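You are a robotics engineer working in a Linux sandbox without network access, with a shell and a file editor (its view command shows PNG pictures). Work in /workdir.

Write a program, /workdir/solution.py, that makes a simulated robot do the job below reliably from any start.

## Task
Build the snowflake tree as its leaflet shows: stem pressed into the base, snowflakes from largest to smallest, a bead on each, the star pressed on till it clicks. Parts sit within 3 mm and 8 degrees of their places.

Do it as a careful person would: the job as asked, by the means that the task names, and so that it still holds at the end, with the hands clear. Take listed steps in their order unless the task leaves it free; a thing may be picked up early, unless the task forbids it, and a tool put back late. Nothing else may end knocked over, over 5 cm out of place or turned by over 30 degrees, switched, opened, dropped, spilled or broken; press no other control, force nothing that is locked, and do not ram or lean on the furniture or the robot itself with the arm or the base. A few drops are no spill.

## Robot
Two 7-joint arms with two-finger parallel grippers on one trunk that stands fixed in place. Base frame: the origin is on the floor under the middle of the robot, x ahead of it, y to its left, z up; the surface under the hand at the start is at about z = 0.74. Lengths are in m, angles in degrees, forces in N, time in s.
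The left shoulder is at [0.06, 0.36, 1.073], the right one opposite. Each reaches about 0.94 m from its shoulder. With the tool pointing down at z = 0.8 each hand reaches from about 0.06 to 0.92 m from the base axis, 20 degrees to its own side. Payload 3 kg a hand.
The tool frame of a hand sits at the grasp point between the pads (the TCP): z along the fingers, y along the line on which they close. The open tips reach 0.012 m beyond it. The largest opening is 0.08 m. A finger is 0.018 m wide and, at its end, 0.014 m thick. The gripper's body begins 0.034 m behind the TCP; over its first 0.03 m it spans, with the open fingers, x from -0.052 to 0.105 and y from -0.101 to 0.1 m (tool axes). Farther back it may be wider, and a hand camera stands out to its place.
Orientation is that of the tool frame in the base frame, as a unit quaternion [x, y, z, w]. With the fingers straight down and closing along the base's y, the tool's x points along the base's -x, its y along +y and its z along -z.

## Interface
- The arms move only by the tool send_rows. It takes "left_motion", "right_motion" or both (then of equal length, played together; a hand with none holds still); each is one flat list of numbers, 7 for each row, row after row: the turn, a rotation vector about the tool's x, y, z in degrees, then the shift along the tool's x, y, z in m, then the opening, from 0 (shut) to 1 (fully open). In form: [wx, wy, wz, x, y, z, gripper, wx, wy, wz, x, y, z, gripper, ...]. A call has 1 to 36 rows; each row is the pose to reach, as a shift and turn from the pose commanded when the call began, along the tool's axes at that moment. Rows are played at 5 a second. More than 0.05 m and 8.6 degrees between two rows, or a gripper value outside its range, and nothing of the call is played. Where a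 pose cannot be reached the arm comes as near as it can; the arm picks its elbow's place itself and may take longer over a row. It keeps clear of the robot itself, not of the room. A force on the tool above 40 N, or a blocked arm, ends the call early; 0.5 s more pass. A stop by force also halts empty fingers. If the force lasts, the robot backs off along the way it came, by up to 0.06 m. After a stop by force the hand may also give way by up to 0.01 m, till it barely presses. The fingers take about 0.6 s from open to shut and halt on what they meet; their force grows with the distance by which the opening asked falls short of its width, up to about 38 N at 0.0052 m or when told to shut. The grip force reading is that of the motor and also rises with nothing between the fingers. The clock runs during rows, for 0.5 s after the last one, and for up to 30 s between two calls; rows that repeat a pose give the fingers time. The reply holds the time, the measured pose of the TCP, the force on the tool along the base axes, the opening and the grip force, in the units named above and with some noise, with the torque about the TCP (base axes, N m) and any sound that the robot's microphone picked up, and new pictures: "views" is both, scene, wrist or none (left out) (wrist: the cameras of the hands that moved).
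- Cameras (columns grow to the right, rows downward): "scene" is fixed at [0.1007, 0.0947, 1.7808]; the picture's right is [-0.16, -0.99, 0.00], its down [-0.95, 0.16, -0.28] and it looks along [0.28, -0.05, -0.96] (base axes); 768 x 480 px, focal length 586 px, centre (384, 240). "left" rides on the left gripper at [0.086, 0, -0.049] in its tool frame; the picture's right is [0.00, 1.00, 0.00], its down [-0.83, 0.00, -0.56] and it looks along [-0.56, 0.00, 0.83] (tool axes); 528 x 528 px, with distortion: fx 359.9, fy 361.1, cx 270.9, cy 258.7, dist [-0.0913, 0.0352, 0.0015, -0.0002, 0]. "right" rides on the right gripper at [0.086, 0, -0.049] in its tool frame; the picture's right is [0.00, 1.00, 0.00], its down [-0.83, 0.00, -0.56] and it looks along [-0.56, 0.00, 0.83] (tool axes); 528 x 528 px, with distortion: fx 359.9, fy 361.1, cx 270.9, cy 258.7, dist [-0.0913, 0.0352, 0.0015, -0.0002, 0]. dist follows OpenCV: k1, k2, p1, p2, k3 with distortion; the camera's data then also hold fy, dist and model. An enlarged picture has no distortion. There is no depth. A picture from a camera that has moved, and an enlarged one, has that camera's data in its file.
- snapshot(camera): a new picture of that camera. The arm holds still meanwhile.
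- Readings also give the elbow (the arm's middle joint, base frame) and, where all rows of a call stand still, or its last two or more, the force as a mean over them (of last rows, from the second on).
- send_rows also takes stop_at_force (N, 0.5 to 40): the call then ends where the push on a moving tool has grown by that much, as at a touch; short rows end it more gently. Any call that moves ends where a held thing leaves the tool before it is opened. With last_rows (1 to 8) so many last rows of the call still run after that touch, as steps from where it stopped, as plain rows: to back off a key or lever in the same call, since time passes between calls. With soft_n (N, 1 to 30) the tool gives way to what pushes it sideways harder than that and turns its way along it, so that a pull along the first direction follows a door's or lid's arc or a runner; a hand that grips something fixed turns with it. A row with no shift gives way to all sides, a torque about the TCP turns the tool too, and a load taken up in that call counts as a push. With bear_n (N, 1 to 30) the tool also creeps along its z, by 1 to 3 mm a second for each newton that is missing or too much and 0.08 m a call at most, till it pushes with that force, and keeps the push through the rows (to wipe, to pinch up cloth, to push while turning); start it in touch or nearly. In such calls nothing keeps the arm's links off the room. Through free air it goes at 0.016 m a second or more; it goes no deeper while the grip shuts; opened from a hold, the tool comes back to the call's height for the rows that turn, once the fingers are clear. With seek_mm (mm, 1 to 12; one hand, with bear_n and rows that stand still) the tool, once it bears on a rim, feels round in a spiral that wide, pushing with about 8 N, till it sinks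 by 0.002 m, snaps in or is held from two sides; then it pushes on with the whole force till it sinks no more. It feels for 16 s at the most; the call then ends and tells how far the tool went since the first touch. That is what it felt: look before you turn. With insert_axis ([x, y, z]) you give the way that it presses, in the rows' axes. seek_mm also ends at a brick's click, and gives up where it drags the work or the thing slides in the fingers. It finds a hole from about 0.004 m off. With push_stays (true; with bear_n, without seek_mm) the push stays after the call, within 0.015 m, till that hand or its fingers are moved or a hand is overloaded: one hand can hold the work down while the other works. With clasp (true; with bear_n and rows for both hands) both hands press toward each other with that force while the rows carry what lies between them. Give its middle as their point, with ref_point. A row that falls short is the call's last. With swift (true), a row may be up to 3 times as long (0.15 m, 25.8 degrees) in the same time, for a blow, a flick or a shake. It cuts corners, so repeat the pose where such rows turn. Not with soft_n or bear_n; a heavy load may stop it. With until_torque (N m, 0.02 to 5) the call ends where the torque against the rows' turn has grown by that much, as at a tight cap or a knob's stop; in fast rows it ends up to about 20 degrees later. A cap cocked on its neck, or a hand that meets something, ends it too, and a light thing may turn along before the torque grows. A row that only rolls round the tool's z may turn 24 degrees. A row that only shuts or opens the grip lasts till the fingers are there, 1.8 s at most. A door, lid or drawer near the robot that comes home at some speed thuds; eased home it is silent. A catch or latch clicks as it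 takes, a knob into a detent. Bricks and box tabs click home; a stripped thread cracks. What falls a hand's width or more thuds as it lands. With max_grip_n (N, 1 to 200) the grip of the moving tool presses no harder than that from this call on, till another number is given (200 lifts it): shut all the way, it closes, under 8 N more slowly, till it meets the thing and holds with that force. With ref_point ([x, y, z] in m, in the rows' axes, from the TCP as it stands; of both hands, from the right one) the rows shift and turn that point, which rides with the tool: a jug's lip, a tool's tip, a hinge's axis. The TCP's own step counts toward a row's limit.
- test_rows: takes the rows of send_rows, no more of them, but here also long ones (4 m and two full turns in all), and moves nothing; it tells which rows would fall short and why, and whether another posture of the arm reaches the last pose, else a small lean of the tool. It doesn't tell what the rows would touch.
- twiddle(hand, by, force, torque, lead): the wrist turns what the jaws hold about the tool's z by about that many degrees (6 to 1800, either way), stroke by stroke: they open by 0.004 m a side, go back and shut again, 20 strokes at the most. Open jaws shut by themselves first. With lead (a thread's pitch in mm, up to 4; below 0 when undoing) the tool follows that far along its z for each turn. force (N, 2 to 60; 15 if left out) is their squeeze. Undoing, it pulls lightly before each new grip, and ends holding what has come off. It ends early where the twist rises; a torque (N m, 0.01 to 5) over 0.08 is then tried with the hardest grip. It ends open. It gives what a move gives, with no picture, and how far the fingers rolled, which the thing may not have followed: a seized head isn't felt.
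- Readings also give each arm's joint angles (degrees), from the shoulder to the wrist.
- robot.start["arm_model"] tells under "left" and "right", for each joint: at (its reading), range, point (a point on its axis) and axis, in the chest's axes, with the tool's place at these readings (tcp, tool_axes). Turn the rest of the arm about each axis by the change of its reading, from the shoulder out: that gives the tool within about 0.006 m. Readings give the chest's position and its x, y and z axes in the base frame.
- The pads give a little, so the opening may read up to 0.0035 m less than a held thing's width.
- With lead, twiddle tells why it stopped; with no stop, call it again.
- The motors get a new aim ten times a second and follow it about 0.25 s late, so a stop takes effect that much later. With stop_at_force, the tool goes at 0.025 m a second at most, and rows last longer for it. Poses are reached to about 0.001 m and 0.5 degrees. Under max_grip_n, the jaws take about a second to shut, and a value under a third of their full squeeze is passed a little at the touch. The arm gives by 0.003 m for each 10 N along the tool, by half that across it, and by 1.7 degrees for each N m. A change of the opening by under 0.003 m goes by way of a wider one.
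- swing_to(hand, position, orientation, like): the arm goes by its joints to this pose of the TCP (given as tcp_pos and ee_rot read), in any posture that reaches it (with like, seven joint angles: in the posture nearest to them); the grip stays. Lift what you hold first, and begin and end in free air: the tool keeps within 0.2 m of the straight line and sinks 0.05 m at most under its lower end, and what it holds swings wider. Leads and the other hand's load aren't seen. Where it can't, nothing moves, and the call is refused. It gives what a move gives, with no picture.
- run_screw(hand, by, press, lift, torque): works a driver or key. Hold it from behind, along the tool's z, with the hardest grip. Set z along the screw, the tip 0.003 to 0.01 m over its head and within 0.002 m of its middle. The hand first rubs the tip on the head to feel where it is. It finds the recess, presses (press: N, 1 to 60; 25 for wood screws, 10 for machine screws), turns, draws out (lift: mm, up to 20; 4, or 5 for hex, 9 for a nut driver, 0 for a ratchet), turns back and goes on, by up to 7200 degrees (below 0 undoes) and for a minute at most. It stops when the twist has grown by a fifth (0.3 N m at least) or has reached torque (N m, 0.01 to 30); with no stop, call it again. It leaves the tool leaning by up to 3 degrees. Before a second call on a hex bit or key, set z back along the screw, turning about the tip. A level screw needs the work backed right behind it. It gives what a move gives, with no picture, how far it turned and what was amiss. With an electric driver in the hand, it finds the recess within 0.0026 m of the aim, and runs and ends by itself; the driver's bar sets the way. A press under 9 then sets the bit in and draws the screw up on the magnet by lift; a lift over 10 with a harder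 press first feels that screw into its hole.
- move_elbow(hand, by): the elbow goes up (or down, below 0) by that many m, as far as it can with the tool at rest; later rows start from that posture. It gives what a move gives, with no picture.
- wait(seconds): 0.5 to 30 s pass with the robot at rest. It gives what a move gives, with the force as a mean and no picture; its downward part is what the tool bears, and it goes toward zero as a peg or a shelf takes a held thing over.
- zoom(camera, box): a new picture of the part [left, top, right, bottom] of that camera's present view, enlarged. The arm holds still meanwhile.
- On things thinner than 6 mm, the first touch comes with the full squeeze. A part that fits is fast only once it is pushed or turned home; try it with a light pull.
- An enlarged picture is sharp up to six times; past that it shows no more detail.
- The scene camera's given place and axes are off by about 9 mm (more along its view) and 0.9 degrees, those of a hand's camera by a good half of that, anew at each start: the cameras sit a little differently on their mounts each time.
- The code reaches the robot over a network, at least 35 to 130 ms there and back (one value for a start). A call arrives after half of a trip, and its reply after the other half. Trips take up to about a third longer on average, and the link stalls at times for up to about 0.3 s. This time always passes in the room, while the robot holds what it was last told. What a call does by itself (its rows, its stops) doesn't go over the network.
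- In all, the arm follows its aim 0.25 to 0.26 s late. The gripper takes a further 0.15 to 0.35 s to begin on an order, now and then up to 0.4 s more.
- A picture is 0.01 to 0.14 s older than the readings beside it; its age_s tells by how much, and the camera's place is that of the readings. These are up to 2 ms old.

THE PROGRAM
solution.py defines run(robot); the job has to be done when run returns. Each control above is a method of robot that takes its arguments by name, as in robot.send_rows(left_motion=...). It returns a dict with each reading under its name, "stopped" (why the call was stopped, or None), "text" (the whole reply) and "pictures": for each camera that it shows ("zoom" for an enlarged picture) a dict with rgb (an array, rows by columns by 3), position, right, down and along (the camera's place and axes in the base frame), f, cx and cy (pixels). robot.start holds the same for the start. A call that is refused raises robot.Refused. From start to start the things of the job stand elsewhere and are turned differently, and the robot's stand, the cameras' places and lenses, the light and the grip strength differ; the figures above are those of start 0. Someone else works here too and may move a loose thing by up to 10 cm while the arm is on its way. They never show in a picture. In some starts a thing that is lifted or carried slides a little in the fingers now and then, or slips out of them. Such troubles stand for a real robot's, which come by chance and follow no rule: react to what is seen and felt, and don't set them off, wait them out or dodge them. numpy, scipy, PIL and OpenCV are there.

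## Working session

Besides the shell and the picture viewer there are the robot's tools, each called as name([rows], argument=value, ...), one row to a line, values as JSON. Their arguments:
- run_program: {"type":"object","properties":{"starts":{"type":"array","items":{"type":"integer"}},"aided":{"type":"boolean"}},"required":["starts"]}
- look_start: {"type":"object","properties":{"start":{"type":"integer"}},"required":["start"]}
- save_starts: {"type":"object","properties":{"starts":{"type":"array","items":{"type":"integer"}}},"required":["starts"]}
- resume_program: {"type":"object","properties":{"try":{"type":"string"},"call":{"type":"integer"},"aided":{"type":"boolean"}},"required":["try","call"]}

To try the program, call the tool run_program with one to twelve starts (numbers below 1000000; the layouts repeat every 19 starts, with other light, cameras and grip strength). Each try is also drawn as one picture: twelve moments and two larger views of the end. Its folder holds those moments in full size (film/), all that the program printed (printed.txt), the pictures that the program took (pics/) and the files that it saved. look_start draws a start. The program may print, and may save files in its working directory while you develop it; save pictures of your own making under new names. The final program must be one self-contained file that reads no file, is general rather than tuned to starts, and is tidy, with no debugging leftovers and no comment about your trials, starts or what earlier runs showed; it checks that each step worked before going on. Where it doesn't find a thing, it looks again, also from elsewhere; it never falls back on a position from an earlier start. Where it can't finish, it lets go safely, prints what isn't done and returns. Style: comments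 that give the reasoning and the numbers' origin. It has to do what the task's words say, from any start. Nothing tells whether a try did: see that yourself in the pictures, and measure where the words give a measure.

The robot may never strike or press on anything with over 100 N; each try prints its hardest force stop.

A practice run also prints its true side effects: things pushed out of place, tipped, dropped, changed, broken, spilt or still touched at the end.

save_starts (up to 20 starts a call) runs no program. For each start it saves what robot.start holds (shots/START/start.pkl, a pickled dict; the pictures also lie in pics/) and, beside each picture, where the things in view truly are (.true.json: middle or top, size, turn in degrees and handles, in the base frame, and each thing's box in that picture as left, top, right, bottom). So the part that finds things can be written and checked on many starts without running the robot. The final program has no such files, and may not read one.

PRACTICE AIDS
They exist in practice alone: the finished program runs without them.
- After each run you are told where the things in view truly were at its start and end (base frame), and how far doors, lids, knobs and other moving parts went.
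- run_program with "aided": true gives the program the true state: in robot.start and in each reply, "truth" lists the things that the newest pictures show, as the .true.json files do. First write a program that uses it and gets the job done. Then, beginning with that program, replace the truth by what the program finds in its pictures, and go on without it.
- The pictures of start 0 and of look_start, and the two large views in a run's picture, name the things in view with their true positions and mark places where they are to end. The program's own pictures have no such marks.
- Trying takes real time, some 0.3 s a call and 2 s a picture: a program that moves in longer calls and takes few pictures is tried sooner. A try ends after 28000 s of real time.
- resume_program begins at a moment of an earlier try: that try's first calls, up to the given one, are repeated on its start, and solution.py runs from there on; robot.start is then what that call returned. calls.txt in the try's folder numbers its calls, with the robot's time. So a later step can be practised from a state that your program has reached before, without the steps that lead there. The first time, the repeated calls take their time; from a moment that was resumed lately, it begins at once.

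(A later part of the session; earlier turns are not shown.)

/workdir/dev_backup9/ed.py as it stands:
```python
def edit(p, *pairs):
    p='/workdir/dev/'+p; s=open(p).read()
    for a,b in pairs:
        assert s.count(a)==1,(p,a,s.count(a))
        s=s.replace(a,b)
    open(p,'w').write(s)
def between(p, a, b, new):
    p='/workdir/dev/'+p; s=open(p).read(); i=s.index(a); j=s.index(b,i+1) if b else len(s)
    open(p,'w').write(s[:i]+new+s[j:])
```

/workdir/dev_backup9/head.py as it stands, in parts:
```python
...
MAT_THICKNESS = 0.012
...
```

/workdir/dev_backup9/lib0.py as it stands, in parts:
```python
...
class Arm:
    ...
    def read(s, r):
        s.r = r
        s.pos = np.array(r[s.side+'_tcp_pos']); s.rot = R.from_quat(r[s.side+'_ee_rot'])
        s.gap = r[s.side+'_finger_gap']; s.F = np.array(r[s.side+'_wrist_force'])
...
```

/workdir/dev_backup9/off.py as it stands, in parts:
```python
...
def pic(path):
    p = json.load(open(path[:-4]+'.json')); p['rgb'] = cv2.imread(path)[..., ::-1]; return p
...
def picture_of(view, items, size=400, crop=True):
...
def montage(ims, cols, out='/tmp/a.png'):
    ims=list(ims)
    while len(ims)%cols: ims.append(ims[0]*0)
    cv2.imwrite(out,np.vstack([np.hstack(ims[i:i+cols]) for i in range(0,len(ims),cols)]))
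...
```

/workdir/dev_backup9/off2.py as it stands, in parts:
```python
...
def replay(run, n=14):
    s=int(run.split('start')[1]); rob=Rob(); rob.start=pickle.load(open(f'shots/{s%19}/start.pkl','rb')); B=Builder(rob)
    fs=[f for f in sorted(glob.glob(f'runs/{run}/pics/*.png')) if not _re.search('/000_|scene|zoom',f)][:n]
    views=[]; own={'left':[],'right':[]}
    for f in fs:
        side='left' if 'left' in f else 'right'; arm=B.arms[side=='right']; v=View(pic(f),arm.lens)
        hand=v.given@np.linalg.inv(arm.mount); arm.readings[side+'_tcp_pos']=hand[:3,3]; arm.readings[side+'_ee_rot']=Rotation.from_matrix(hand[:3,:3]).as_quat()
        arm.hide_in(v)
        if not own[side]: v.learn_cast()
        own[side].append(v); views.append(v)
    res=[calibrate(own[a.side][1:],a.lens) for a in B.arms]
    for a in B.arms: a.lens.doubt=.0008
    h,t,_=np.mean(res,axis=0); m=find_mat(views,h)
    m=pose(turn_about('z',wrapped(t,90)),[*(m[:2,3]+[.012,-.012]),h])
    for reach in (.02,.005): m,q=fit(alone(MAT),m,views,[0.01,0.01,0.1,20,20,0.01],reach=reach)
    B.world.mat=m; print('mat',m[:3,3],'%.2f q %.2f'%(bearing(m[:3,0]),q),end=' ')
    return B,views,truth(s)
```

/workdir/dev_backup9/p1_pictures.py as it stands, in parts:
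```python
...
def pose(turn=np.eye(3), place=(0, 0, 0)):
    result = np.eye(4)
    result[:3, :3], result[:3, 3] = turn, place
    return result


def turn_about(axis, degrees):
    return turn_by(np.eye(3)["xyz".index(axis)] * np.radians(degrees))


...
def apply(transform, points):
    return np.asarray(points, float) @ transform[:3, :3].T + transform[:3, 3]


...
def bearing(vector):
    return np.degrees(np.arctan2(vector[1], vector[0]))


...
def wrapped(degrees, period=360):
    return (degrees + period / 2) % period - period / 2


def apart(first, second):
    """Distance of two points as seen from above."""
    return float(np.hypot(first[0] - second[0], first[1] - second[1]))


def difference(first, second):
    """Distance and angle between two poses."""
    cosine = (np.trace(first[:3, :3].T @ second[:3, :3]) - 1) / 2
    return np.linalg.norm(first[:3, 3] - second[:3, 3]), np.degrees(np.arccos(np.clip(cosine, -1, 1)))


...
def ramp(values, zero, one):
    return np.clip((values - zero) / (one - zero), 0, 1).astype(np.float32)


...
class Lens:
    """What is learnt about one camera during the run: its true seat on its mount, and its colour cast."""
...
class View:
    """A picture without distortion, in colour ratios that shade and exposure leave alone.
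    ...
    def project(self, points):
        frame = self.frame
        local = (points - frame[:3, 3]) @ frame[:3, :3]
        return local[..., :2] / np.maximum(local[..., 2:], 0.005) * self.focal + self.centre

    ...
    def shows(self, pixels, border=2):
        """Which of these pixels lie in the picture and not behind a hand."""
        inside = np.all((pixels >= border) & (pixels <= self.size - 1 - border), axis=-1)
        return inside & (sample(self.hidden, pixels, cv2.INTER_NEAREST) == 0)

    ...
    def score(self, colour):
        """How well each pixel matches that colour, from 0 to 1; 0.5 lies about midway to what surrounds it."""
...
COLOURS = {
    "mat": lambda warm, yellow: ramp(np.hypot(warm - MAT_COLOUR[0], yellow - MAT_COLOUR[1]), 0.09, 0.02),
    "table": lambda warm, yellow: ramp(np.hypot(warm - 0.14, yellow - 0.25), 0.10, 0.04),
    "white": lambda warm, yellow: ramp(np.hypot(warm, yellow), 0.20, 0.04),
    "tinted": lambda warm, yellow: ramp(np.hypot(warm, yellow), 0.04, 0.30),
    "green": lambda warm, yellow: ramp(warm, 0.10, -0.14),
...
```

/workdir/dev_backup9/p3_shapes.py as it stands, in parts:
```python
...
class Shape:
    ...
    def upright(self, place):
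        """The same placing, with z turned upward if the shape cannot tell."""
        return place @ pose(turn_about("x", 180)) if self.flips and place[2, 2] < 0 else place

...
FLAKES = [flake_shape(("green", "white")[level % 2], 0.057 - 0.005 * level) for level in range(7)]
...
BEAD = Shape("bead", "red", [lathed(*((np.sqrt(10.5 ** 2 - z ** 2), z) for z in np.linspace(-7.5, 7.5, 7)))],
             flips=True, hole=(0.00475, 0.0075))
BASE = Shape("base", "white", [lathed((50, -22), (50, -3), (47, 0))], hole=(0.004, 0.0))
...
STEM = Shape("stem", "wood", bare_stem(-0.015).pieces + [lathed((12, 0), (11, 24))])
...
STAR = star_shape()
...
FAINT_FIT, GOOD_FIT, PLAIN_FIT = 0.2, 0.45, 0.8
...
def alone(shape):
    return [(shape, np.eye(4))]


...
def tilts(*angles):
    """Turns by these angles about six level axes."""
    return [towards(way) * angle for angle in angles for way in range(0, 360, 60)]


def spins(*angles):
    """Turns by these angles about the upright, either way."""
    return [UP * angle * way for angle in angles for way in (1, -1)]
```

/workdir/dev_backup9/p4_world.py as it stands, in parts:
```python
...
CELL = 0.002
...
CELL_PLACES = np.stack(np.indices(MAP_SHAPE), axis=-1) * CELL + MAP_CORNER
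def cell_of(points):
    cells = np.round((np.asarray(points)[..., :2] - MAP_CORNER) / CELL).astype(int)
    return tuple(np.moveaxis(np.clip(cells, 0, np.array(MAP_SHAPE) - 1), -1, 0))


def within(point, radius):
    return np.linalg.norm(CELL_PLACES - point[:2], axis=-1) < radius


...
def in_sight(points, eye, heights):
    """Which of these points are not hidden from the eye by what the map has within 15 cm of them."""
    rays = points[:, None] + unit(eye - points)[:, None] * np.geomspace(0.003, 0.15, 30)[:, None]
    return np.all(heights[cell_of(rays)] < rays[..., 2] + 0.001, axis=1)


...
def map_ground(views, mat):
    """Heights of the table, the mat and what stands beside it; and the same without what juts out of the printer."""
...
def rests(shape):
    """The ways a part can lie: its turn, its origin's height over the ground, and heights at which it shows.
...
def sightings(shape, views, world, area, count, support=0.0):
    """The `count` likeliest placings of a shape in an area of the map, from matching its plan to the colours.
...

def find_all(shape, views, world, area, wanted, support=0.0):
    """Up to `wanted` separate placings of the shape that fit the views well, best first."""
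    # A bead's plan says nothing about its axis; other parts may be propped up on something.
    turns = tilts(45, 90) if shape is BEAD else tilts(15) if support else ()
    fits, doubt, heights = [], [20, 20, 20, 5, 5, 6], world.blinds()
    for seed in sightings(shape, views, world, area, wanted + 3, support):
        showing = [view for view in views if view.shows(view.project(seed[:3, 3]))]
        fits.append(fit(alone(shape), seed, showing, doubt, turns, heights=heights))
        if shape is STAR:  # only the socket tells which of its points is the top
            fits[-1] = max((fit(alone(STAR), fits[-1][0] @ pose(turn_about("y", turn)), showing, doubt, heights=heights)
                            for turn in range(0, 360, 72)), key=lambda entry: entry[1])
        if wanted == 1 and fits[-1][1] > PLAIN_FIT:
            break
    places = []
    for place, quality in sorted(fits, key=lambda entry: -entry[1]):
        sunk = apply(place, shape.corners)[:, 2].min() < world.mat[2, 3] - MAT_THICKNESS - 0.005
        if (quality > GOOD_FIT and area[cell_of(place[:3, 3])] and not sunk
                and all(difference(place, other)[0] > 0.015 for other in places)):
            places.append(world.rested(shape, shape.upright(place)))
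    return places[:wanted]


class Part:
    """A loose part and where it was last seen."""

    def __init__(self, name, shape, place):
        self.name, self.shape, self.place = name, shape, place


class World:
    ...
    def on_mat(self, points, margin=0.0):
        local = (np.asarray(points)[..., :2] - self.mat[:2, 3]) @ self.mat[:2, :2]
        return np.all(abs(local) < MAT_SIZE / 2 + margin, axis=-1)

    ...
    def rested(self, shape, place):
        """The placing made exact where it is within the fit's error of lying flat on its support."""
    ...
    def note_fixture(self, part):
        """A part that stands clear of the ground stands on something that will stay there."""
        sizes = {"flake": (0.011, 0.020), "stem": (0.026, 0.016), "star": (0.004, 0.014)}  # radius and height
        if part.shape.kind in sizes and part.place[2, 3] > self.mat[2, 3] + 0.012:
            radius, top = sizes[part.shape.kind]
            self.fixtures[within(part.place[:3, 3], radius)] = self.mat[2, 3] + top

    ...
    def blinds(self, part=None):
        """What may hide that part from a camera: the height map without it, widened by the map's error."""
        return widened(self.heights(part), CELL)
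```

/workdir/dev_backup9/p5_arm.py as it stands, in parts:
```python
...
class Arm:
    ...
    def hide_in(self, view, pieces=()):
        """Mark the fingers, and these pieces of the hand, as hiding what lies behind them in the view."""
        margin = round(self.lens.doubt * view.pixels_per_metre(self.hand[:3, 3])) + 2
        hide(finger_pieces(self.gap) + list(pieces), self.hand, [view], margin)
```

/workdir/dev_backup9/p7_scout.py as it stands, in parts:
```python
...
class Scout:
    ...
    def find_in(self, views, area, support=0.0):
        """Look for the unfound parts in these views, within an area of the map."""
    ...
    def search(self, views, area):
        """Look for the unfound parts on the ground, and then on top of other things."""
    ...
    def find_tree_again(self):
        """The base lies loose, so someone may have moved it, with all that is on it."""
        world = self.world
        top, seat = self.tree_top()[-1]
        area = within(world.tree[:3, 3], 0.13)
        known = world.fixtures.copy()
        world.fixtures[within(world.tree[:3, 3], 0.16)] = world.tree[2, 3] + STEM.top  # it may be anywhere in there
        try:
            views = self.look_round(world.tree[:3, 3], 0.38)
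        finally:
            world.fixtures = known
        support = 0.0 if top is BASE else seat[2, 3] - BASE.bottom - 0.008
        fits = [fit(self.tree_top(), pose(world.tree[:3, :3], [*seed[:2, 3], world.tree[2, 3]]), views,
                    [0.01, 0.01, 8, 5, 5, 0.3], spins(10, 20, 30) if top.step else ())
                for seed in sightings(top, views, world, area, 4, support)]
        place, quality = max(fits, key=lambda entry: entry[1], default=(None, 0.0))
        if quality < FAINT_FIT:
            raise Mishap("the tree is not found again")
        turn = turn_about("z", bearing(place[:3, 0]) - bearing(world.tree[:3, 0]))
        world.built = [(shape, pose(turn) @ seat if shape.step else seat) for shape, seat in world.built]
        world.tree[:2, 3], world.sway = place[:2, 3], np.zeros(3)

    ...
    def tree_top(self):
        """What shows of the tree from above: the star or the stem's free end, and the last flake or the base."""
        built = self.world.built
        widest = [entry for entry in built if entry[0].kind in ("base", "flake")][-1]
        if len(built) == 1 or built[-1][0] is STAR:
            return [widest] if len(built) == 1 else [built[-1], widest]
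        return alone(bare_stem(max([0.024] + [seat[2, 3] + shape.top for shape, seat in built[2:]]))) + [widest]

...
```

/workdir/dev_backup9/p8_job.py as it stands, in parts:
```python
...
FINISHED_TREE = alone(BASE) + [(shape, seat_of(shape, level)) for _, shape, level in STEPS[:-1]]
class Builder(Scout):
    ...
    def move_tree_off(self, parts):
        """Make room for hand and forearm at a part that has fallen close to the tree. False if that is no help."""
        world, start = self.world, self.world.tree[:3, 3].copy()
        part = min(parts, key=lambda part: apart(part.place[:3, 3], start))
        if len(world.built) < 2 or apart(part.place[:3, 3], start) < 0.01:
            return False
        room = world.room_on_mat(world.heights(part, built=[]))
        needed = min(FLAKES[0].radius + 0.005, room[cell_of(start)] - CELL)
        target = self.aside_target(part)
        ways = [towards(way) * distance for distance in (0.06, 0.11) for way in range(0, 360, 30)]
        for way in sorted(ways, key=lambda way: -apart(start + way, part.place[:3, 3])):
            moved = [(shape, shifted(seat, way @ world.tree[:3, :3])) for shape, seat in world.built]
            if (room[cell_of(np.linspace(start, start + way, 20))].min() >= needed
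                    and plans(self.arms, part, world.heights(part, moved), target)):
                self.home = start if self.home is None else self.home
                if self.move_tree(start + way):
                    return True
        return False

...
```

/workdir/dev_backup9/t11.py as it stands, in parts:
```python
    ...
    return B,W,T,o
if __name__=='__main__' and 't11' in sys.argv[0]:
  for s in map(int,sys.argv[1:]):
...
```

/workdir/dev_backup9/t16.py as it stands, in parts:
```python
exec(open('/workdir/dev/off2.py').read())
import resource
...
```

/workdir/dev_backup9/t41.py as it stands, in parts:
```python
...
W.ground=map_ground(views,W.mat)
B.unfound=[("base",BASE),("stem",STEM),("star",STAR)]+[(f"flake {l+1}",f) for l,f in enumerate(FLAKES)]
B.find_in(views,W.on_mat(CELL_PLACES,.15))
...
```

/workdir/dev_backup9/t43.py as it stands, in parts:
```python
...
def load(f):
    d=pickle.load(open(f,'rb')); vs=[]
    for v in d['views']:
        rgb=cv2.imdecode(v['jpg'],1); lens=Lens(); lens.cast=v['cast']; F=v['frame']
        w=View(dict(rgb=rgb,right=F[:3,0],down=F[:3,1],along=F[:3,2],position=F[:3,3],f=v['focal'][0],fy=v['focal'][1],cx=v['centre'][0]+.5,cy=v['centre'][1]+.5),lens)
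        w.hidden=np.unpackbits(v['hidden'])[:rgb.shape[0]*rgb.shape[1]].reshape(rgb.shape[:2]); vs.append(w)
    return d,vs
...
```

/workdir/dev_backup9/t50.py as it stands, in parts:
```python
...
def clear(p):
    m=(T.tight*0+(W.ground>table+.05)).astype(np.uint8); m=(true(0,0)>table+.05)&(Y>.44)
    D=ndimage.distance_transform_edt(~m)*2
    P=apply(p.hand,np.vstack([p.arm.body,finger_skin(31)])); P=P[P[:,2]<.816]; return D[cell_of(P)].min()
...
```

```bash
cd /workdir && cat dev/off.py; cat > dev/t61.py <<'E'
exec(open('/workdir/dev/off2.py').read())
import sys
def views_before(B, run, call, n=4):
    fs=[f for f in sorted(glob.glob(f'runs/{run}/pics/*.png'), key=lambda f:int(f.split('/')[-1].split('_')[0])) if not _re.search('/000_|scene|zoom',f) and int(f.split('/')[-1].split('_')[0])<=call][-n:]
    vs=[]
    for f in fs:
        side='left' if 'left' in f else 'right'; arm=B.arms[side=='right']; v=View(pic(f),arm.lens)
        hand=v.given@np.linalg.inv(arm.mount); arm.readings[side+'_tcp_pos']=hand[:3,3]; arm.readings[side+'_ee_rot']=Rotation.from_matrix(hand[:3,:3]).as_quat()
        arm.hide_in(v); vs.append(v)
    return vs, fs
def setup(run):
    B,views,T=replay(run); w=B.world
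    w.ground,w.floor=map_ground(views,w.mat)
    B.unfound=[("base", BASE), ("stem", STEM), ("star", STAR)] + [("bead", BEAD)] * 7+[(f"flake {l+1}", f) for l,f in enumerate(FLAKES)]
    B.find_in(views,w.on_mat(CELL_PLACES,.15)); print(B.unfound)
    for p in w.loose: w.note_fixture(p)
    return B
if __name__=='__main__':
    run='039_start2'; B=setup(run); w=B.world; w.loose=[]; w.built=list(FINISHED_TREE)
    _fit=fit; Q=[]
    def fit(*a,**k):
        r=_fit(*a,**k); Q.append((r[1],r[0][:3,3])); return r
    for call,tree in ((713,(.641,-.031)),(784,(.70,-.03)),(846,(.645,.066)),(868,(.645,.066))):
        vs,fs=views_before(B,run,call); w.tree[:2,3]=tree; w.loose=[]; B.unfound=[('star',STAR)]; Q.clear()
        B.search(vs, within(np.array({713:(.641,-.031),784:(.608,-.025),846:(.68,-.055),868:(.585,-.228)}[call]),.2))
        print(call,[f[-14:] for f in fs],[p.place[:3,3].round(3) for p in w.loose], [(round(q,2),p.round(3)) for q,p in sorted(Q,key=lambda e:-e[0])[:2]])
        cv2.imwrite(f'/tmp/v{call}.png',np.hstack([cv2.imread(f) for f in fs]))
E
time python dev/t61.py
```

```text
import json, glob, time, sys, os
for f in ('head','p1_pictures','p2_calib','p3_shapes','p4_world'):
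    if os.path.exists(f'/workdir/dev/{f}.py'): exec(open(f'/workdir/dev/{f}.py').read())
np.set_printoptions(precision=4, suppress=True, linewidth=170)
def pic(path):
    p = json.load(open(path[:-4]+'.json')); p['rgb'] = cv2.imread(path)[..., ::-1]; return p
def truth(s):
    T={}
    for f in glob.glob(f'/workdir/shots/{s%19}/pics/*.true.json'):
        for t in json.load(open(f))['things']: T[(t['name'],tuple(t['centre']))]=t
    return list(T.values())
def picture_of(view, items, size=400, crop=True):
    im = view.rgb[..., ::-1].copy(); pts=[]
    for shape, place in items:
        for P,_,_ in contours(shape,place,view):
            if len(P): pts.append(view.project(apply(place,P[::1+len(P)//70])))
    pts=np.vstack(pts); lo,hi=np.clip(pts.min(0),0,528),np.clip(pts.max(0),0,528)
    c=(lo+hi)/2; h=max((hi-lo).max()*.62,20) if crop else 264
    if not crop: c=view.size/2
    k=size/(2*h); M=np.array([[k,0,size/2-k*c[0]],[0,k,size/2-k*c[1]]])
    im[view.hidden>0]=im[view.hidden>0]*.6+np.array([100,0,0])
    im=cv2.warpAffine(im,M,(size,size),flags=cv2.INTER_CUBIC)
    for p in pts@M[:,:2].T+M[:,2]:
        if abs(p).max()<5000: cv2.circle(im,(int(p[0]*16),int(p[1]*16)),12,(255,255,0),-1,cv2.LINE_AA,4)
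    return im
def montage(ims, cols, out='/tmp/a.png'):
    ims=list(ims)
    while len(ims)%cols: ims.append(ims[0]*0)
    cv2.imwrite(out,np.vstack([np.hstack(ims[i:i+cols]) for i in range(0,len(ims),cols)]))
_init=View.__init__
def _keep(self,picture,lens):
    _init(self,picture,lens); rgb=np.ascontiguousarray(picture['rgb'])
    if 'dist' in picture: rgb=cv2.undistort(rgb,np.array([[self.focal[0],0,self.centre[0]],[0,self.focal[1],self.centre[1]],[0,0,1]]),np.asarray(picture['dist'],float))
    self.rgb=rgb
View.__init__=_keep
def survey(run):
    V={}
    for side in ('left','right'):
        fs = sorted(glob.glob(f'runs/{run}/pics/*_{side}.png'))[1:7]
        lens = Lens(); vs = [View(pic(f), lens) for f in fs]; vs[0].learn_cast(); calibrate(vs[1:],lens); V[side]=vs
    return V
mat [ 0.6001 -0.03    0.7512] 0.03 q 0.90 []
713 ['/659_right.png', '/668_right.png', '/671_right.png', '/676_right.png'] [array([ 0.61 , -0.042,  0.789])] [(0.58, array([ 0.61 , -0.042,  0.789])), (0.5, array([ 0.61 , -0.042,  0.789]))]
784 ['/759_right.png', '/762_right.png', '/766_right.png', '/783_right.png'] [] [(0.7, array([ 0.584, -0.241,  0.774])), (0.69, array([ 0.587, -0.229,  0.764]))]
846 ['/826_right.png', '/831_right.png', '/835_right.png', '/839_right.png'] [array([ 0.586, -0.227,  0.777])] [(0.67, array([ 0.586, -0.227,  0.777])), (0.67, array([ 0.587, -0.223,  0.781]))]
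868 ['/831_right.png', '/835_right.png', '/839_right.png', 's/861_left.png'] [array([ 0.585, -0.237,  0.772])] [(0.73, array([ 0.585, -0.237,  0.772])), (0.68, array([ 0.585, -0.235,  0.771]))]
real	0m36.482s
user	0m37.432s
sys	0m0.956s
```

```bash
cd /workdir && ls runs/039_start2/pics/*.png | wc -l; ls runs/039_start2/pics/*.png | sed 's/.*\///' | sort -n | awk -F_ '$1>640 && $1<875' | tr '\n' ' '; grep -n "snapshot" runs/039_start2/calls.txt | awk -F: '$1>690 && $1<720' | cut -c1-100; python -c "
import cv2;im=cv2.imread('/tmp/v713.png');cv2.imwrite('/tmp/a.png',cv2.resize(im,None,fx=.75,fy=.75))"
```

```text
201
642_zoom.png 659_right.png 668_right.png 671_right.png 676_right.png 682_zoom.png 686_zoom.png 692_zoom.png 696_zoom.png 698_zoom.png 702_zoom.png 710_zoom.png 714_zoom.png 719_zoom.png 721_zoom.png 723_zoom.png 727_zoom.png 735_zoom.png 740_zoom.png 755_right.png 759_right.png 762_right.png 766_right.png 783_right.png 786_right.png 789_right.png 792_right.png 800_right.png 803_right.png 806_right.png 816_zoom.png 826_right.png 831_right.png 835_right.png 839_right.png 861_left.png 870_left.png 873_left.png 702:702 1215.0 s snapshot
706:706 1219.5 s snapshot
709:709 1223.3 s snapshot
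713:713 1228.1 s snapshot
```

View /tmp/a.png

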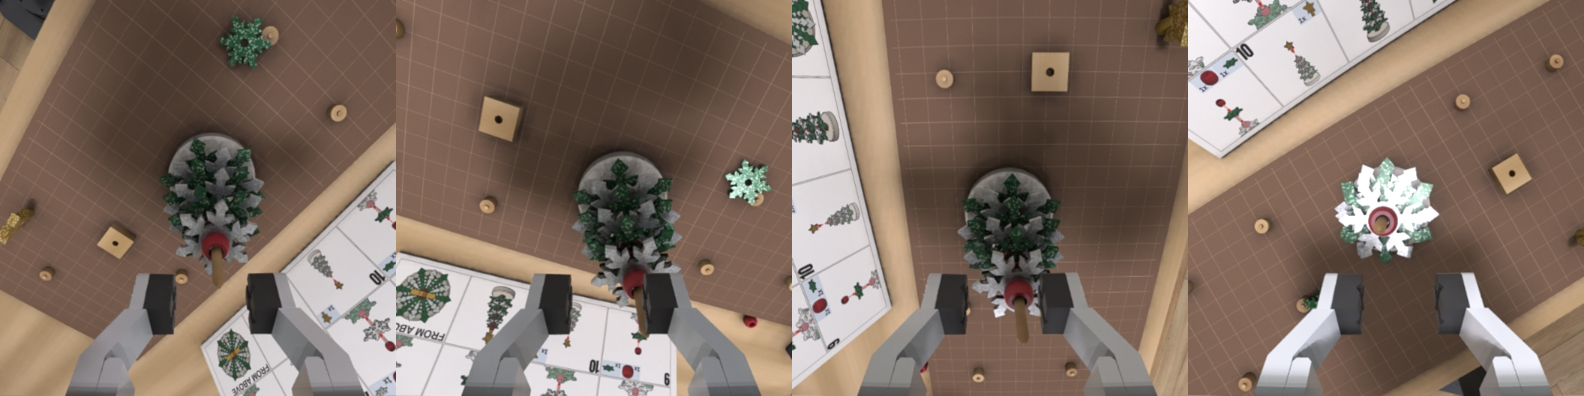

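```bash
cd /workdir && cat > dev/t62.py <<'E'
__name__='x'
exec(open('/workdir/dev/t61.py').read())
run='039_start2'; B=setup(run); w=B.world; w.loose=[]; w.built=list(FINISHED_TREE)
_fit=fit; Q=[]
def fit(group,guess,views,*a,**k):
    r=_fit(group,guess,views,*a,**k); P=apply(r[0],group[0][0].corners)
    sh=[np.mean(v.shows(v.project(P))&in_sight(P,v.eye,k['heights'])) for v in views]
    Q.append((r[1],r[0][:3,3],np.round(sh,2))); return r
for call,tree,spot,shape,built in ((676,(.641,-.031),(.641,-.031),STAR,14),(676,(.641,-.031),(.641,-.031),FLAKES[6],14),(676,(.641,-.031),(.641,-.031),BEAD,14),(766,(.641,-.031),(.641,-.031),STAR,16),(766,(.641,-.031),(.641,-.031),BEAD,16),(766,(.641,-.031),(.641,-.031),FLAKES[6],16),(766,(.641,-.031),(.641,-.031),FLAKES[5],16),(839,(.70,-.03),(.608,-.025),STAR,16)):
    vs,fs=views_before(B,run,call); w.tree[:2,3]=tree; w.loose=[]; w.built=list(FINISHED_TREE)[:built]; B.unfound=[('x',shape)]; Q.clear()
    B.search(vs, within(np.array(spot),.2))
    print(call,shape.kind,[p.place[:3,3].round(3) for p in w.loose])
    for q,p,s in sorted(Q,key=lambda e:-e[0])[:3]: print('    %.2f'%q,p.round(3),s)
E
time python dev/t62.py
```

```text
mat [ 0.6001 -0.03    0.7512] 0.03 q 0.90 []
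676 star [array([ 0.61 , -0.042,  0.789])]
    0.58 [ 0.61  -0.042  0.789] [0.03 0.05 0.02 0.02]
    0.50 [ 0.61  -0.042  0.789] [0.03 0.05 0.02 0.02]
    0.50 [ 0.637 -0.059  0.799] [0.   0.01 0.01 0.02]
676 flake [array([0.575, 0.1  , 0.76 ])]
    0.48 [0.575 0.1   0.76 ] [0.94 0.95 0.9  0.91]
    0.47 [0.575 0.099 0.761] [0.95 0.96 0.91 0.92]
    0.00 [ 0.678 -0.008  0.765] [0.05 0.   0.01 0.12]
676 bead []
    0.11 [ 0.635 -0.033  0.909] [0.56 0.6  0.49 0.43]
    0.00 [ 0.682 -0.074  0.804] [0.   0.61 0.98 0.96]
    0.00 [0.702 0.004 0.819] [1. 0. 1. 1.]
766 star [array([ 0.576, -0.214,  0.803])]
    0.70 [ 0.576 -0.214  0.803] [0.7]
    0.70 [ 0.576 -0.214  0.804] [0.7]
    0.67 [ 0.576 -0.214  0.804] [0.98]
766 bead []
    0.00 [0.638 0.036 0.819] [1.   0.99 0.   1.  ]
    0.00 [0.638 0.026 0.834] [0.96 0.84 0.   0.92]
    0.00 [0.638 0.016 0.849] [0.94 0.66 0.   0.79]
766 flake []
    0.35 [ 0.659 -0.012  0.853] [0.09 0.   0.01 0.06]
    0.31 [ 0.648 -0.061  0.798] [0.   0.03 0.11 0.03]
    0.24 [ 0.657 -0.02   0.868] [0.09 0.   0.02 0.09]
766 flake []
    0.33 [ 0.64  -0.005  0.812] [0.07 0.   0.   0.03]
    0.23 [ 0.641 -0.005  0.808] [0.09 0.   0.   0.04]
    0.22 [ 0.634 -0.005  0.796] [0.12 0.02 0.   0.07]
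839 star [array([ 0.682, -0.053,  0.778])]
    0.70 [ 0.682 -0.053  0.778] [0.22 0.23 0.23 0.19]
    0.67 [ 0.586 -0.227  0.777] [0.65 0.64]
    0.67 [ 0.587 -0.223  0.781] [0.67 0.66]
real	1m24.604s
user	1m25.636s
sys	0m1.092s
```

```bash
cd /workdir && cat > dev/t63.py <<'E'
__name__='x'
exec(open('/workdir/dev/t61.py').read())
def trial(B,run,call,n,tree,built):
    w=B.world; vs,fs=views_before(B,run,call,n); w.tree[:2,3]=tree; w.loose=[]; w.built=list(FINISHED_TREE)[:built]
    area=within(w.tree[:3,3],.13); out=[]
    for top,seat in (B.tree_top()[-1], w.built[-1]):
        support = seat[2, 3] - BASE.bottom - 0.008
        S=sightings(top,vs,w,area,12,support); e=[apart(s[:3,3],w.tree[:3,3])*1e3 for s in S]
        out.append('%s %s'%(top.kind,np.round(e).astype(int)))
    q=fit(B.tree_top(), w.tree, vs,[0.01, 0.01, 8, 5, 5, 0.3], spins(10,20,30))[1]
    print(run,call,built,'q %.2f'%q,*out)
run='039_start2'; B=setup(run)
for call,n,tree,built in ((676,4,(.641,-.031),14),(766,4,(.641,-.031),16),(792,4,(.70,-.03),16),(806,3,(.70,-.03),16),(839,4,(.70,-.03),16)): trial(B,run,call,n,tree,built)
E
time python dev/t63.py; for r in 039_start7 039_start11 039_start14 039_start18 038_start351; do echo $r; ls runs/$r/pics/*.png | sed 's/.*\///' | grep -v zoom | sort -n | tail -n +18 | tr '\n' ' ' | sed 's/.png//g'; echo; done
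```

```text
mat [ 0.6001 -0.03    0.7512] 0.03 q 0.90 []
039_start2 676 14 q 0.52 flake [130   1 130 124  70   5  65 127 129  33  80  25] bead [  1  99 100]
039_start2 766 16 q 0.34 flake [ 70 130 129  73 113 129  72 125] bead [3]
039_start2 792 16 q 0.47 flake [20  2] bead [2]
039_start2 806 16 q 0.40 flake [24 24 22 27] bead [2]
039_start2 839 16 q 0.46 flake [119  65  23  67  20  61  56 109] bead [2]
039_start7
105_right 108_right 112_right 117_right 126_right 133_right 174_right 178_right 181_right 185_right 202_right 243_right 247_right 250_right 255_right 267_right 270_right 305_left 311_left 316_left 320_left 322_left 370_right 375_right 379_right 381_right 397_right 400_right 403_right 408_right 438_right 443_right 446_right 452_right 491_left 503_left 507_left 510_left 514_left 524_left 532_left 536_left 538_left 577_right 583_right 587_right 591_right 593_right 635_left 640_left 643_left 645_left 762_right 767_right 771_right 775_right 794_right 797_right 800_right 803_right 819_left 823_left 826_left 830_left 878_right 882_right 885_right 888_right 946_right 950_right 974_right 978_right 997_right 1001_right 1006_right 1010_right 1030_right 1034_right 1053_right 1057_right 
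039_start11
110_right 115_right 118_right 123_right 171_left 175_left 189_left 192_left 196_left 200_left 206_left 210_left 215_left 217_left 220_left 260_right 264_right 270_right 272_right 274_right 317_left 330_left 334_left 337_left 341_left 350_left 358_left 362_left 364_left 405_right 410_right 413_right 416_right 458_left 472_left 475_left 479_left 482_left 636_right 640_right 644_right 648_right 704_right 708_right 725_right 729_right 750_right 755_right 759_right 763_right 784_right 789_right 810_right 815_right 
039_start14
111_right 116_right 119_right 123_right 160_left 165_left 170_left 174_left 177_left 226_right 231_right 235_right 237_right 279_left 284_left 288_left 290_left 334_right 339_right 343_right 345_right 511_right 521_right 525_right 529_right 625_right 629_right 653_right 658_right 680_right 684_right 688_right 693_right 715_right 720_right 742_right 747_right 
039_start18
121_left 131_left 135_left 140_left 146_left 151_left 242_left 245_left 248_left 252_left 259_left 264_left 299_left 303_left 306_left 310_left 320_right 327_right 357_left 363_left 369_left 373_left 375_left 416_right 421_right 428_right 432_right 434_right 477_left 483_left 487_left 489_left 540_right 546_right 550_right 552_right 589_left 593_left 597_left 601_left 650_left 657_left 661_left 663_left 779_left 782_left 785_left 789_left 881_left 885_left 909_left 913_left 937_left 941_left 946_left 950_left 971_left 975_left 994_left 998_left 1021_left 1025_left 
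038_start351
111_left 115_left 118_left 123_left 165_right 169_right 172_right 177_right 218_left 221_left 227_left 230_left 232_left 267_right 271_right 274_right 278_right 310_right 317_right 322_right 324_right 326_right 368_left 374_left 377_left 379_left 420_right 424_right 428_right 432_right 442_right 447_right 451_right 453_right 501_left 506_left 510_left 512_left 672_right 676_right 
real	0m23.776s
user	0m24.894s
sys	0m0.907s
```

```bash
cd /workdir && python - <<'E'
exec(open('dev/ed.py').read())
edit('p7_scout.py',
('''        top, seat = self.tree_top()[-1]
        area = within(world.tree[:3, 3], 0.13)
        known''','''        area = within(world.tree[:3, 3], 0.13)
        known'''),
('''        support = 0.0 if top is BASE else seat[2, 3] - BASE.bottom - 0.008
        fits = [fit(self.tree_top(), pose(world.tree[:3, :3], [*seed[:2, 3], world.tree[2, 3]]), views,
                    [0.01, 0.01, 8, 5, 5, 0.3], spins(10, 20, 30) if top.step else ())
                for seed in sightings(top, views, world, area, 4, support)]
        place, quality = max(fits, key=lambda entry: entry[1], default=(None, 0.0))
''','''        seeds = [world.tree]
        for shape, seat in world.built[-2:]:  # a small flake alone is lost among those under it
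            seeds += sightings(shape, views, world, area, 3, seat[2, 3] - BASE.bottom - rests(shape)[0][1])
        fits = [fit(self.tree_top(), pose(world.tree[:3, :3], [*seed[:2, 3], world.tree[2, 3]]), views,
                    [0.01, 0.01, 8, 5, 5, 0.3], spins(10, 20, 30) if len(world.built) > 2 else ()) for seed in seeds]
        place, quality = max(fits, key=lambda entry: entry[1])
'''))
edit('p8_job.py',
('''        needed = min(FLAKES[0].radius + 0.005, room[cell_of(start)] - CELL)
''','''        needed = np.linspace(BASE.radius - 2 * CELL, FLAKES[0].radius + 0.005, 20)  # things may touch the base now
'''),
('''            if (room[cell_of(np.linspace(start, start + way, 20))].min() >= needed
''','''            if (np.all(room[cell_of(np.linspace(start, start + way, len(needed)))] >= needed)
'''))
between('p4_world.py','def find_all(','class Part:','''def find_all(shape, views, world, area, wanted, support=0.0):
    """Up to `wanted` separate placings of the shape that fit the views well, best first."""
    # A bead's plan says nothing about its axis; other parts may be propped up on something.
    turns = tilts(45, 90) if shape is BEAD else tilts(15) if support else ()
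    fits, doubt, heights = [], [20, 20, 20, 5, 5, 6], world.blinds()
    solid = world.heights(overhangs=False)
    for seed in sightings(shape, views, world, area, wanted + 3, support):
        showing = [view for view in views if view.shows(view.project(seed[:3, 3]))]
        place, quality = fit(alone(shape), seed, showing, doubt, turns, heights=heights)
        if shape is STAR:  # only the socket tells which of its points is the top
            place, quality = max((fit(alone(STAR), place @ pose(turn_about("y", turn)), showing, doubt, heights=heights)
                                  for turn in range(0, 360, 72)), key=lambda entry: entry[1])
        # What sticks out of a placing that is mostly inside the tree or the table is so little that it fits by chance.
        corners = apply(place, shape.corners)
        if (quality > GOOD_FIT and area[cell_of(place[:3, 3])]
                and corners[:, 2].min() > world.mat[2, 3] - MAT_THICKNESS - 0.005
                and any(in_sight(corners, view.eye, solid).mean() > 0.33 for view in showing)):
            fits.append((place, quality))
            if wanted == 1 and quality > PLAIN_FIT:
                break
    places = []
    for place, _ in sorted(fits, key=lambda entry: -entry[1]):
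        if all(difference(place, other)[0] > 0.015 for other in places):
            places.append(world.rested(shape, shape.upright(place)))
    return places[:wanted]


''')
E
sed -n '/^def find_all/,/^class Part/p' dev/p4_world.py | tail -8; awk 'length>120' dev/p*.py; sed -i 's/    for q,p,s in sorted.*$//' dev/t62.py; python dev/t62.py &
cat > dev/t64.py <<'E'
__name__='x'
exec(open('/workdir/dev/t61.py').read())
def trial(B,run,call,n,tree,built):
    w=B.world; vs,fs=views_before(B,run,call,n); w.loose=[]; w.built=list(FINISHED_TREE)[:built]
    w.tree[:2,3]=np.add(tree,(.05,-.06)); B.look_round=lambda *a: vs; t=time.time()
    try: B.find_tree_again(); print(run,call,built,((w.tree[:2,3]-tree)*1e3).round(1),'%.0fs'%(time.time()-t),flush=True)
    except Mishap: print(run,call,built,'LOST',flush=True)
run='039_start2'; B=setup(run)
for call,n,tree,built in ((676,4,(.641,-.031),14),(766,4,(.641,-.031),16),(792,4,(.70,-.03),16),(806,3,(.70,-.03),16),(839,4,(.70,-.03),16)): trial(B,run,call,n,tree,built)
run='038_start351'; B=setup(run); trial(B,run,432,4,(.69,-.079),8)
run='039_start7'; B=setup(run)
for call,built in ((185,1),(408,3),(452,3),(775,14)): trial(B,run,call,4,(.69,-.03),built)
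E
python dev/t64.py; wait
```

```text
    places = []
    for place, _ in sorted(fits, key=lambda entry: -entry[1]):
        if all(difference(place, other)[0] > 0.015 for other in places):
            places.append(world.rested(shape, shape.upright(place)))
    return places[:wanted]


class Part:
mat [ 0.6001 -0.03    0.7512] 0.03 q 0.90 []
039_start2 676 14 [-1.   1.6] 5s
039_start2 766 16 [-1.2  1.2] 3s
039_start2 792 16 [-0.7  1. ] 3s
039_start2 806 16 [-0.5  0.9] 3s
039_start2 839 16 [-0.7  1.3] 2s
mat [ 0.6499 -0.0787  0.7515] -0.01 q 0.88 []
038_start351 432 8 [0.9 1.1] 6s
mat [ 0.6498 -0.0293  0.7516] 0.10 q 0.90 []
039_start7 185 1 [-0.1  0.3] 0s
039_start7 408 3 [0.3 1.6] 7s
mat [ 0.6001 -0.03    0.7512] 0.03 q 0.90 []
676 star [array([ 0.606, -0.024,  0.821])]
676 flake [array([0.575, 0.1  , 0.76 ])]
676 bead []
766 star [array([ 0.576, -0.214,  0.803])]
766 bead []
766 flake []
766 flake []
839 star [array([ 0.587, -0.22 ,  0.773])]
039_start7 452 3 [0.3 1.4] 7s
039_start7 775 14 [-0.2  2.1] 3s
```

```bash
cd /workdir && cat > dev/t65.py <<'E'
__name__='x'
exec(open('/workdir/dev/t61.py').read())
run='039_start2'; B=setup(run); w=B.world
vs,fs=views_before(B,run,676); w.tree[:2,3]=(.641,-.031); w.loose=[]; w.built=list(FINISHED_TREE)[:14]; B.unfound=[('x',STAR)]
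B.search(vs, within(np.array((.641,-.031)),.2)); p=w.loose[0].place; w.loose=[]
P=apply(p,STAR.corners); print([in_sight(P,v.eye,w.heights()).mean() for v in vs], fit(alone(STAR),p,vs,[.1]*6,heights=w.blinds())[1])
ims=[picture_of(v,[(STAR,p)],300) for v in vs]
for v in vs:
    v.rgb=np.dstack([(np.clip(v.score('gold'),0,1)*255).astype(np.uint8)]*3); ims.append(picture_of(v,[(STAR,p)],300))
montage(ims,4)
E
python dev/t65.py; sed -n '/^def contours/,/^def nearest/p' dev/p3_shapes.py; grep -n "gold" -B3 -A3 dev/p1_pictures.py
```

```text
mat [ 0.6001 -0.03    0.7512] 0.03 q 0.90 []
[np.float64(0.3409090909090909), np.float64(0.2727272727272727), np.float64(0.011363636363636364), np.float64(0.022727272727272728)] 0.38636363636363635
def contours(shape, place, view):
    """The lines that the shape should show: their points and normals, and the image that has an edge there."""
    points, normals = outline(shape, place, view)
    facing = unit(view.eye - place[:3, 3]) @ place[:3, 2]
    if shape.hole is None:
        return [(points, normals, view.score(shape.colour))]
    radius, height = shape.hole[0], shape.hole[1] * np.sign(facing)
    if shape is BEAD and view.pixels_per_metre(place[:3, 3]) > 4000 and abs(facing) > 0.2:
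        # From near by, a bead's glossy end mirrors things of any colour; but both its rims are plain to see.
        ball = abs(points[:, 2] - height) > 0.001
        return [(points[ball], normals[ball], view.score(shape.colour)),
                (*rim(radius, height, place, view), view.logs), (*rim(0.00735, height, place, view), view.logs)]
    # A hole is darker than its rim. Seen edge-on it is no guide, and counts as not found.
    return [(points, normals, view.score(shape.colour)),
            (*rim(radius, height, place, view), -view.light * (abs(facing) > 0.2))]


def nearest_edges(image, pixels, normals, reach, width):
109-
110-    warm = ln(R/G) and yellow = ln(G/B) are 0 on white. The mat reads MAT_COLOUR, the table about
111-    (0.14, 0.24) and the stem (0.22, 0.38), or 0.28 in yellow where it lies in full light. Beads are over 0.5
112:    in warm, green is under -0.15, and gold is over 0.5 in yellow.
113-    """
114-
115-    def __init__(self, picture, lens):
--
188-    "green": lambda warm, yellow: ramp(warm, 0.10, -0.14),
189-    "red": lambda warm, yellow: ramp(warm - yellow, 0.10, 0.45),
190-    "wood": lambda warm, yellow: ramp(yellow, 0.19, 0.33) * ramp(warm, 0.02, 0.12),
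191:    "gold": lambda warm, yellow: ramp(yellow - warm, 0.10, 0.32),
192-}
193-
194-
```

View /tmp/a.png

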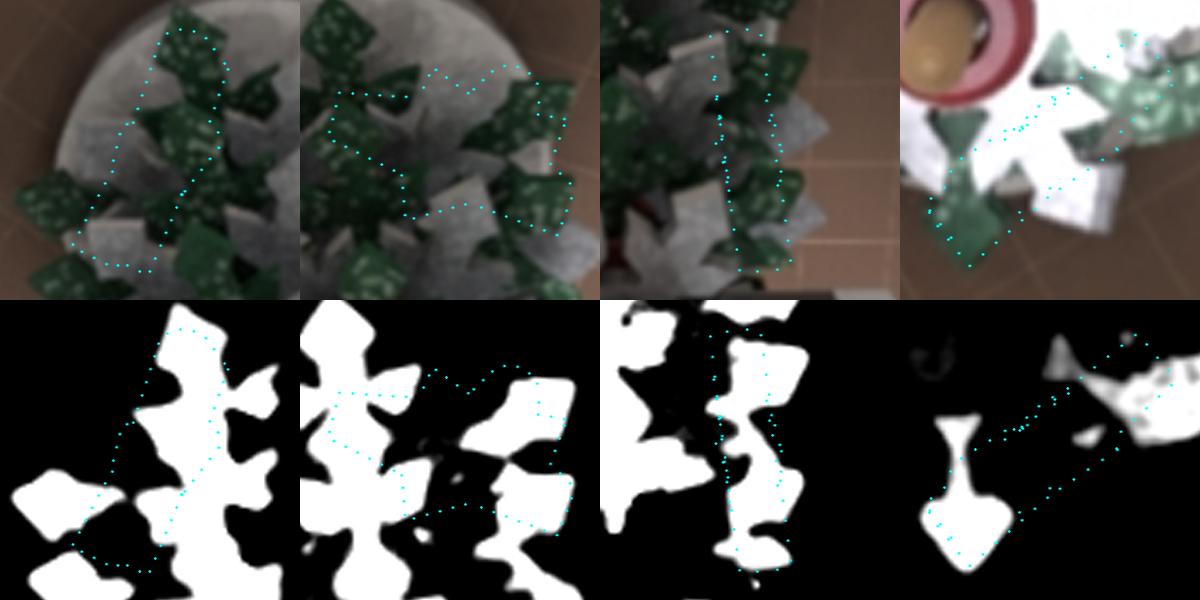

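```bash
cd /workdir && sed -n '105,194p' dev/p1_pictures.py; grep -l "hidden" dev/t*.py | tail -3; ls runs/03[0-9]_start*/d*.pkl | wc -l
```

```text
class View:
    """A picture without distortion, in colour ratios that shade and exposure leave alone.

    warm = ln(R/G) and yellow = ln(G/B) are 0 on white. The mat reads MAT_COLOUR, the table about
    (0.14, 0.24) and the stem (0.22, 0.38), or 0.28 in yellow where it lies in full light. Beads are over 0.5
    in warm, green is under -0.15, and gold is over 0.5 in yellow.
    """

    def __init__(self, picture, lens):
        self.lens = lens
        axes = Rotation.from_matrix(np.column_stack([picture["right"], picture["down"], picture["along"]]))
        self.given = pose(axes.as_matrix(), picture["position"])
        self.focal = np.array([picture["f"], picture.get("fy", picture["f"])], float)
        self.centre = np.array([picture["cx"], picture["cy"]], float) - 0.5
        rgb = np.asarray(picture["rgb"], np.float32)
        if "dist" in picture:
            matrix = np.array([[self.focal[0], 0, self.centre[0]], [0, self.focal[1], self.centre[1]], [0, 0, 1]])
            rgb = cv2.undistort(rgb, matrix, np.asarray(picture["dist"], float))
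        self.size = np.array(rgb.shape[1::-1])
        self.light = np.log(rgb.mean(axis=2) + 4)
        self.logs = np.log(cv2.GaussianBlur(rgb, (0, 0), 0.7) + 4)  # the 4 keeps the grain of dark pixels down
        self.hidden = np.zeros(self.light.shape, np.uint8)  # where a hand is in the way
        self.scores = {}

    @property
    def ratios(self):
        return self.logs[..., :2] - self.logs[..., 1:]

    @property
    def frame(self):
        return self.given @ self.lens.seat

    @property
    def eye(self):
        return self.frame[:3, 3]

    def project(self, points):
        frame = self.frame
        local = (points - frame[:3, 3]) @ frame[:3, :3]
        return local[..., :2] / np.maximum(local[..., 2:], 0.005) * self.focal + self.centre

    def rays(self, pixels):
        flat = (np.asarray(pixels, float) - self.centre) / self.focal
        return np.concatenate([flat, np.ones(flat.shape[:-1] + (1,))], axis=-1) @ self.frame[:3, :3].T

    def at_height(self, pixels, height):
        """Where the rays through these pixels meet the level plane at that height."""
        rays = self.rays(pixels)
        return self.eye + rays * ((height - self.eye[2]) / np.minimum(rays[..., 2:], -1e-3))

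    def pixels_per_metre(self, point):
        return self.focal[0] / max((np.asarray(point) - self.eye) @ self.frame[:3, 2], 0.005)

    def shows(self, pixels, border=2):
        """Which of these pixels lie in the picture and not behind a hand."""
        inside = np.all((pixels >= border) & (pixels <= self.size - 1 - border), axis=-1)
        return inside & (sample(self.hidden, pixels, cv2.INTER_NEAREST) == 0)

    def learn_cast(self):
        """Take the camera's colour cast from the mat: the commonest colour that is near enough to the mat's."""
        off = cv2.GaussianBlur(self.ratios, (0, 0), 2)[self.hidden == 0] - MAT_COLOUR
        off = off[(abs(off).max(axis=1) < 0.15) & (self.light[self.hidden == 0] < np.median(self.light))]
        counts, warm, yellow = np.histogram2d(*off.T, bins=60, range=[(-0.15, 0.15)] * 2)
        row, column = np.unravel_index(np.argmax(ndimage.gaussian_filter(counts, 1)), counts.shape)
        self.lens.cast = np.array([warm[row:row + 2].mean(), yellow[column:column + 2].mean()])
        self.scores.clear()

    def score(self, colour):
        """How well each pixel matches that colour, from 0 to 1; 0.5 lies about midway to what surrounds it."""
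        if colour not in self.scores:
            ratios = cv2.GaussianBlur(self.ratios, (0, 0), 1.5) if colour in ("mat", "table") else self.ratios
            warm, yellow = np.moveaxis(ratios - self.lens.cast, -1, 0)
            self.scores[colour] = COLOURS[colour](warm, yellow)
        return self.scores[colour]


COLOURS = {
    "mat": lambda warm, yellow: ramp(np.hypot(warm - MAT_COLOUR[0], yellow - MAT_COLOUR[1]), 0.09, 0.02),
    "table": lambda warm, yellow: ramp(np.hypot(warm - 0.14, yellow - 0.25), 0.10, 0.04),
    "white": lambda warm, yellow: ramp(np.hypot(warm, yellow), 0.20, 0.04),
    "tinted": lambda warm, yellow: ramp(np.hypot(warm, yellow), 0.04, 0.30),
    "green": lambda warm, yellow: ramp(warm, 0.10, -0.14),
    "red": lambda warm, yellow: ramp(warm - yellow, 0.10, 0.45),
    "wood": lambda warm, yellow: ramp(yellow, 0.19, 0.33) * ramp(warm, 0.02, 0.12),
    "gold": lambda warm, yellow: ramp(yellow - warm, 0.10, 0.32),
}


dev/t14.py
dev/t43.py
dev/t53.py
2382
```

```bash
cd /workdir && cat > dev/t66.py <<'E'
exec(open('/workdir/dev/off.py').read())
import pickle
class V2(View):
    frame=property(lambda s:s._f)
    def __init__(s,d):
        s.rgb=cv2.imdecode(d['jpg'],1); rgb=s.rgb.astype(np.float32); s._f=d['frame']; s.focal=d['focal']; s.centre=d['centre']; s.lens=Lens(); s.lens.cast=d['cast']
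        s.size=np.array(rgb.shape[1::-1]); s.light=np.log(rgb.mean(axis=2)+4); s.logs=np.log(cv2.GaussianBlur(rgb,(0,0),.7)+4)
        s.hidden=np.unpackbits(d['hidden'])[:s.light.size].reshape(s.light.shape); s.scores={}
old=COLOURS['gold']
variants={'old':old,'a':lambda w,y: old(w,y)*ramp(w,-.12,.0),'b':lambda w,y: ramp(yellow_(w,y),.10,.32)}
yellow_=lambda w,y: y-abs(w)
R={}; W=[]
for f in sorted(glob.glob('runs/0[23][0-9]_start*/d*.pkl')):
    d=pickle.load(open(f,'rb'))
    if d['kind']!='star' or not d['truth'] or d['who'] not in ('inspect','is_still_there','inspect_load','check_seat','inspect_finished'): continue
    T=[t for t in d['truth'] if 'star' in t['name']]
    c=lambda p:p[:3,3]+p[:3,2]*-.005
    if not T or np.linalg.norm(c(d['place'])-T[0]['centre'])>.004: continue
    vs=[V2(v) for v in d['views']]
    for v in vs:
        m=np.zeros(v.light.shape,np.uint8)
        for piece in STAR.pieces: cv2.fillConvexPoly(m,cv2.convexHull(np.clip(v.project(apply(d['place'],piece)),-3000,3000).astype(np.int32)),1)
        m=(cv2.erode(m,np.ones((7,7)))>0)&(v.hidden==0)
        if m.sum()>200: W.append(np.percentile((v.ratios-v.lens.cast)[m][:,0],[2,10,50]))
    row=[]
    for k,fn in variants.items():
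        COLOURS['gold']=fn
        for v in vs: v.scores.clear()
        p,q=fit(alone(STAR),d['guess'],vs,d['doubt'],(),d['pivot'],d['reach'])
        row.append([q,apart(c(p),T[0]['centre'])*1e3,abs(wrapped(bearing(p[:3,0])-T[0]['yaw'],180))])
    R.setdefault(d['who'],[]).append(row)
print('warm inside the star, percentiles 2/10/50: min',np.min(W,0),'median',np.median(W,0),len(W))
for k,r in R.items():
    r=np.array(r); print(k,len(r))
    for i,n in enumerate(variants): print('   ',n,'q min %.2f mean %.2f | xy mean %.2f max %.2f | yaw median %.2f'%(r[:,i,0].min(),r[:,i,0].mean(),r[:,i,1].mean(),r[:,i,1].max(),np.median(r[:,i,2])))
E
time python dev/t66.py
```

```text
warm inside the star, percentiles 2/10/50: min [-0.0727 -0.0321  0.0153] median [0.0944 0.1264 0.1833] 571
inspect 36
    old q min 0.81 mean 0.93 | xy mean 0.60 max 1.46 | yaw median 0.18
    a q min 0.81 mean 0.93 | xy mean 0.60 max 1.44 | yaw median 0.18
    b q min 0.81 mean 0.93 | xy mean 0.60 max 1.43 | yaw median 0.18
is_still_there 36
    old q min 0.67 mean 0.94 | xy mean 0.65 max 1.41 | yaw median 0.28
    a q min 0.67 mean 0.94 | xy mean 0.65 max 1.41 | yaw median 0.28
    b q min 0.67 mean 0.93 | xy mean 0.65 max 1.41 | yaw median 0.28
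inspect_load 95
    old q min 0.57 mean 0.82 | xy mean 1.08 max 3.61 | yaw median 0.84
    a q min 0.57 mean 0.82 | xy mean 1.07 max 2.77 | yaw median 0.86
    b q min 0.57 mean 0.82 | xy mean 1.07 max 2.75 | yaw median 0.86
check_seat 24
    old q min 0.71 mean 0.85 | xy mean 0.99 max 2.08 | yaw median 0.42
    a q min 0.75 mean 0.86 | xy mean 0.98 max 2.06 | yaw median 0.41
    b q min 0.75 mean 0.86 | xy mean 0.98 max 2.07 | yaw median 0.40
inspect_finished 87
    old q min 0.64 mean 0.77 | xy mean 0.80 max 1.74 | yaw median 0.69
    a q min 0.64 mean 0.78 | xy mean 0.80 max 1.69 | yaw median 0.71
    b q min 0.65 mean 0.78 | xy mean 0.80 max 1.69 | yaw median 0.73
real	0m55.554s
user	0m48.845s
sys	0m2.908s
```

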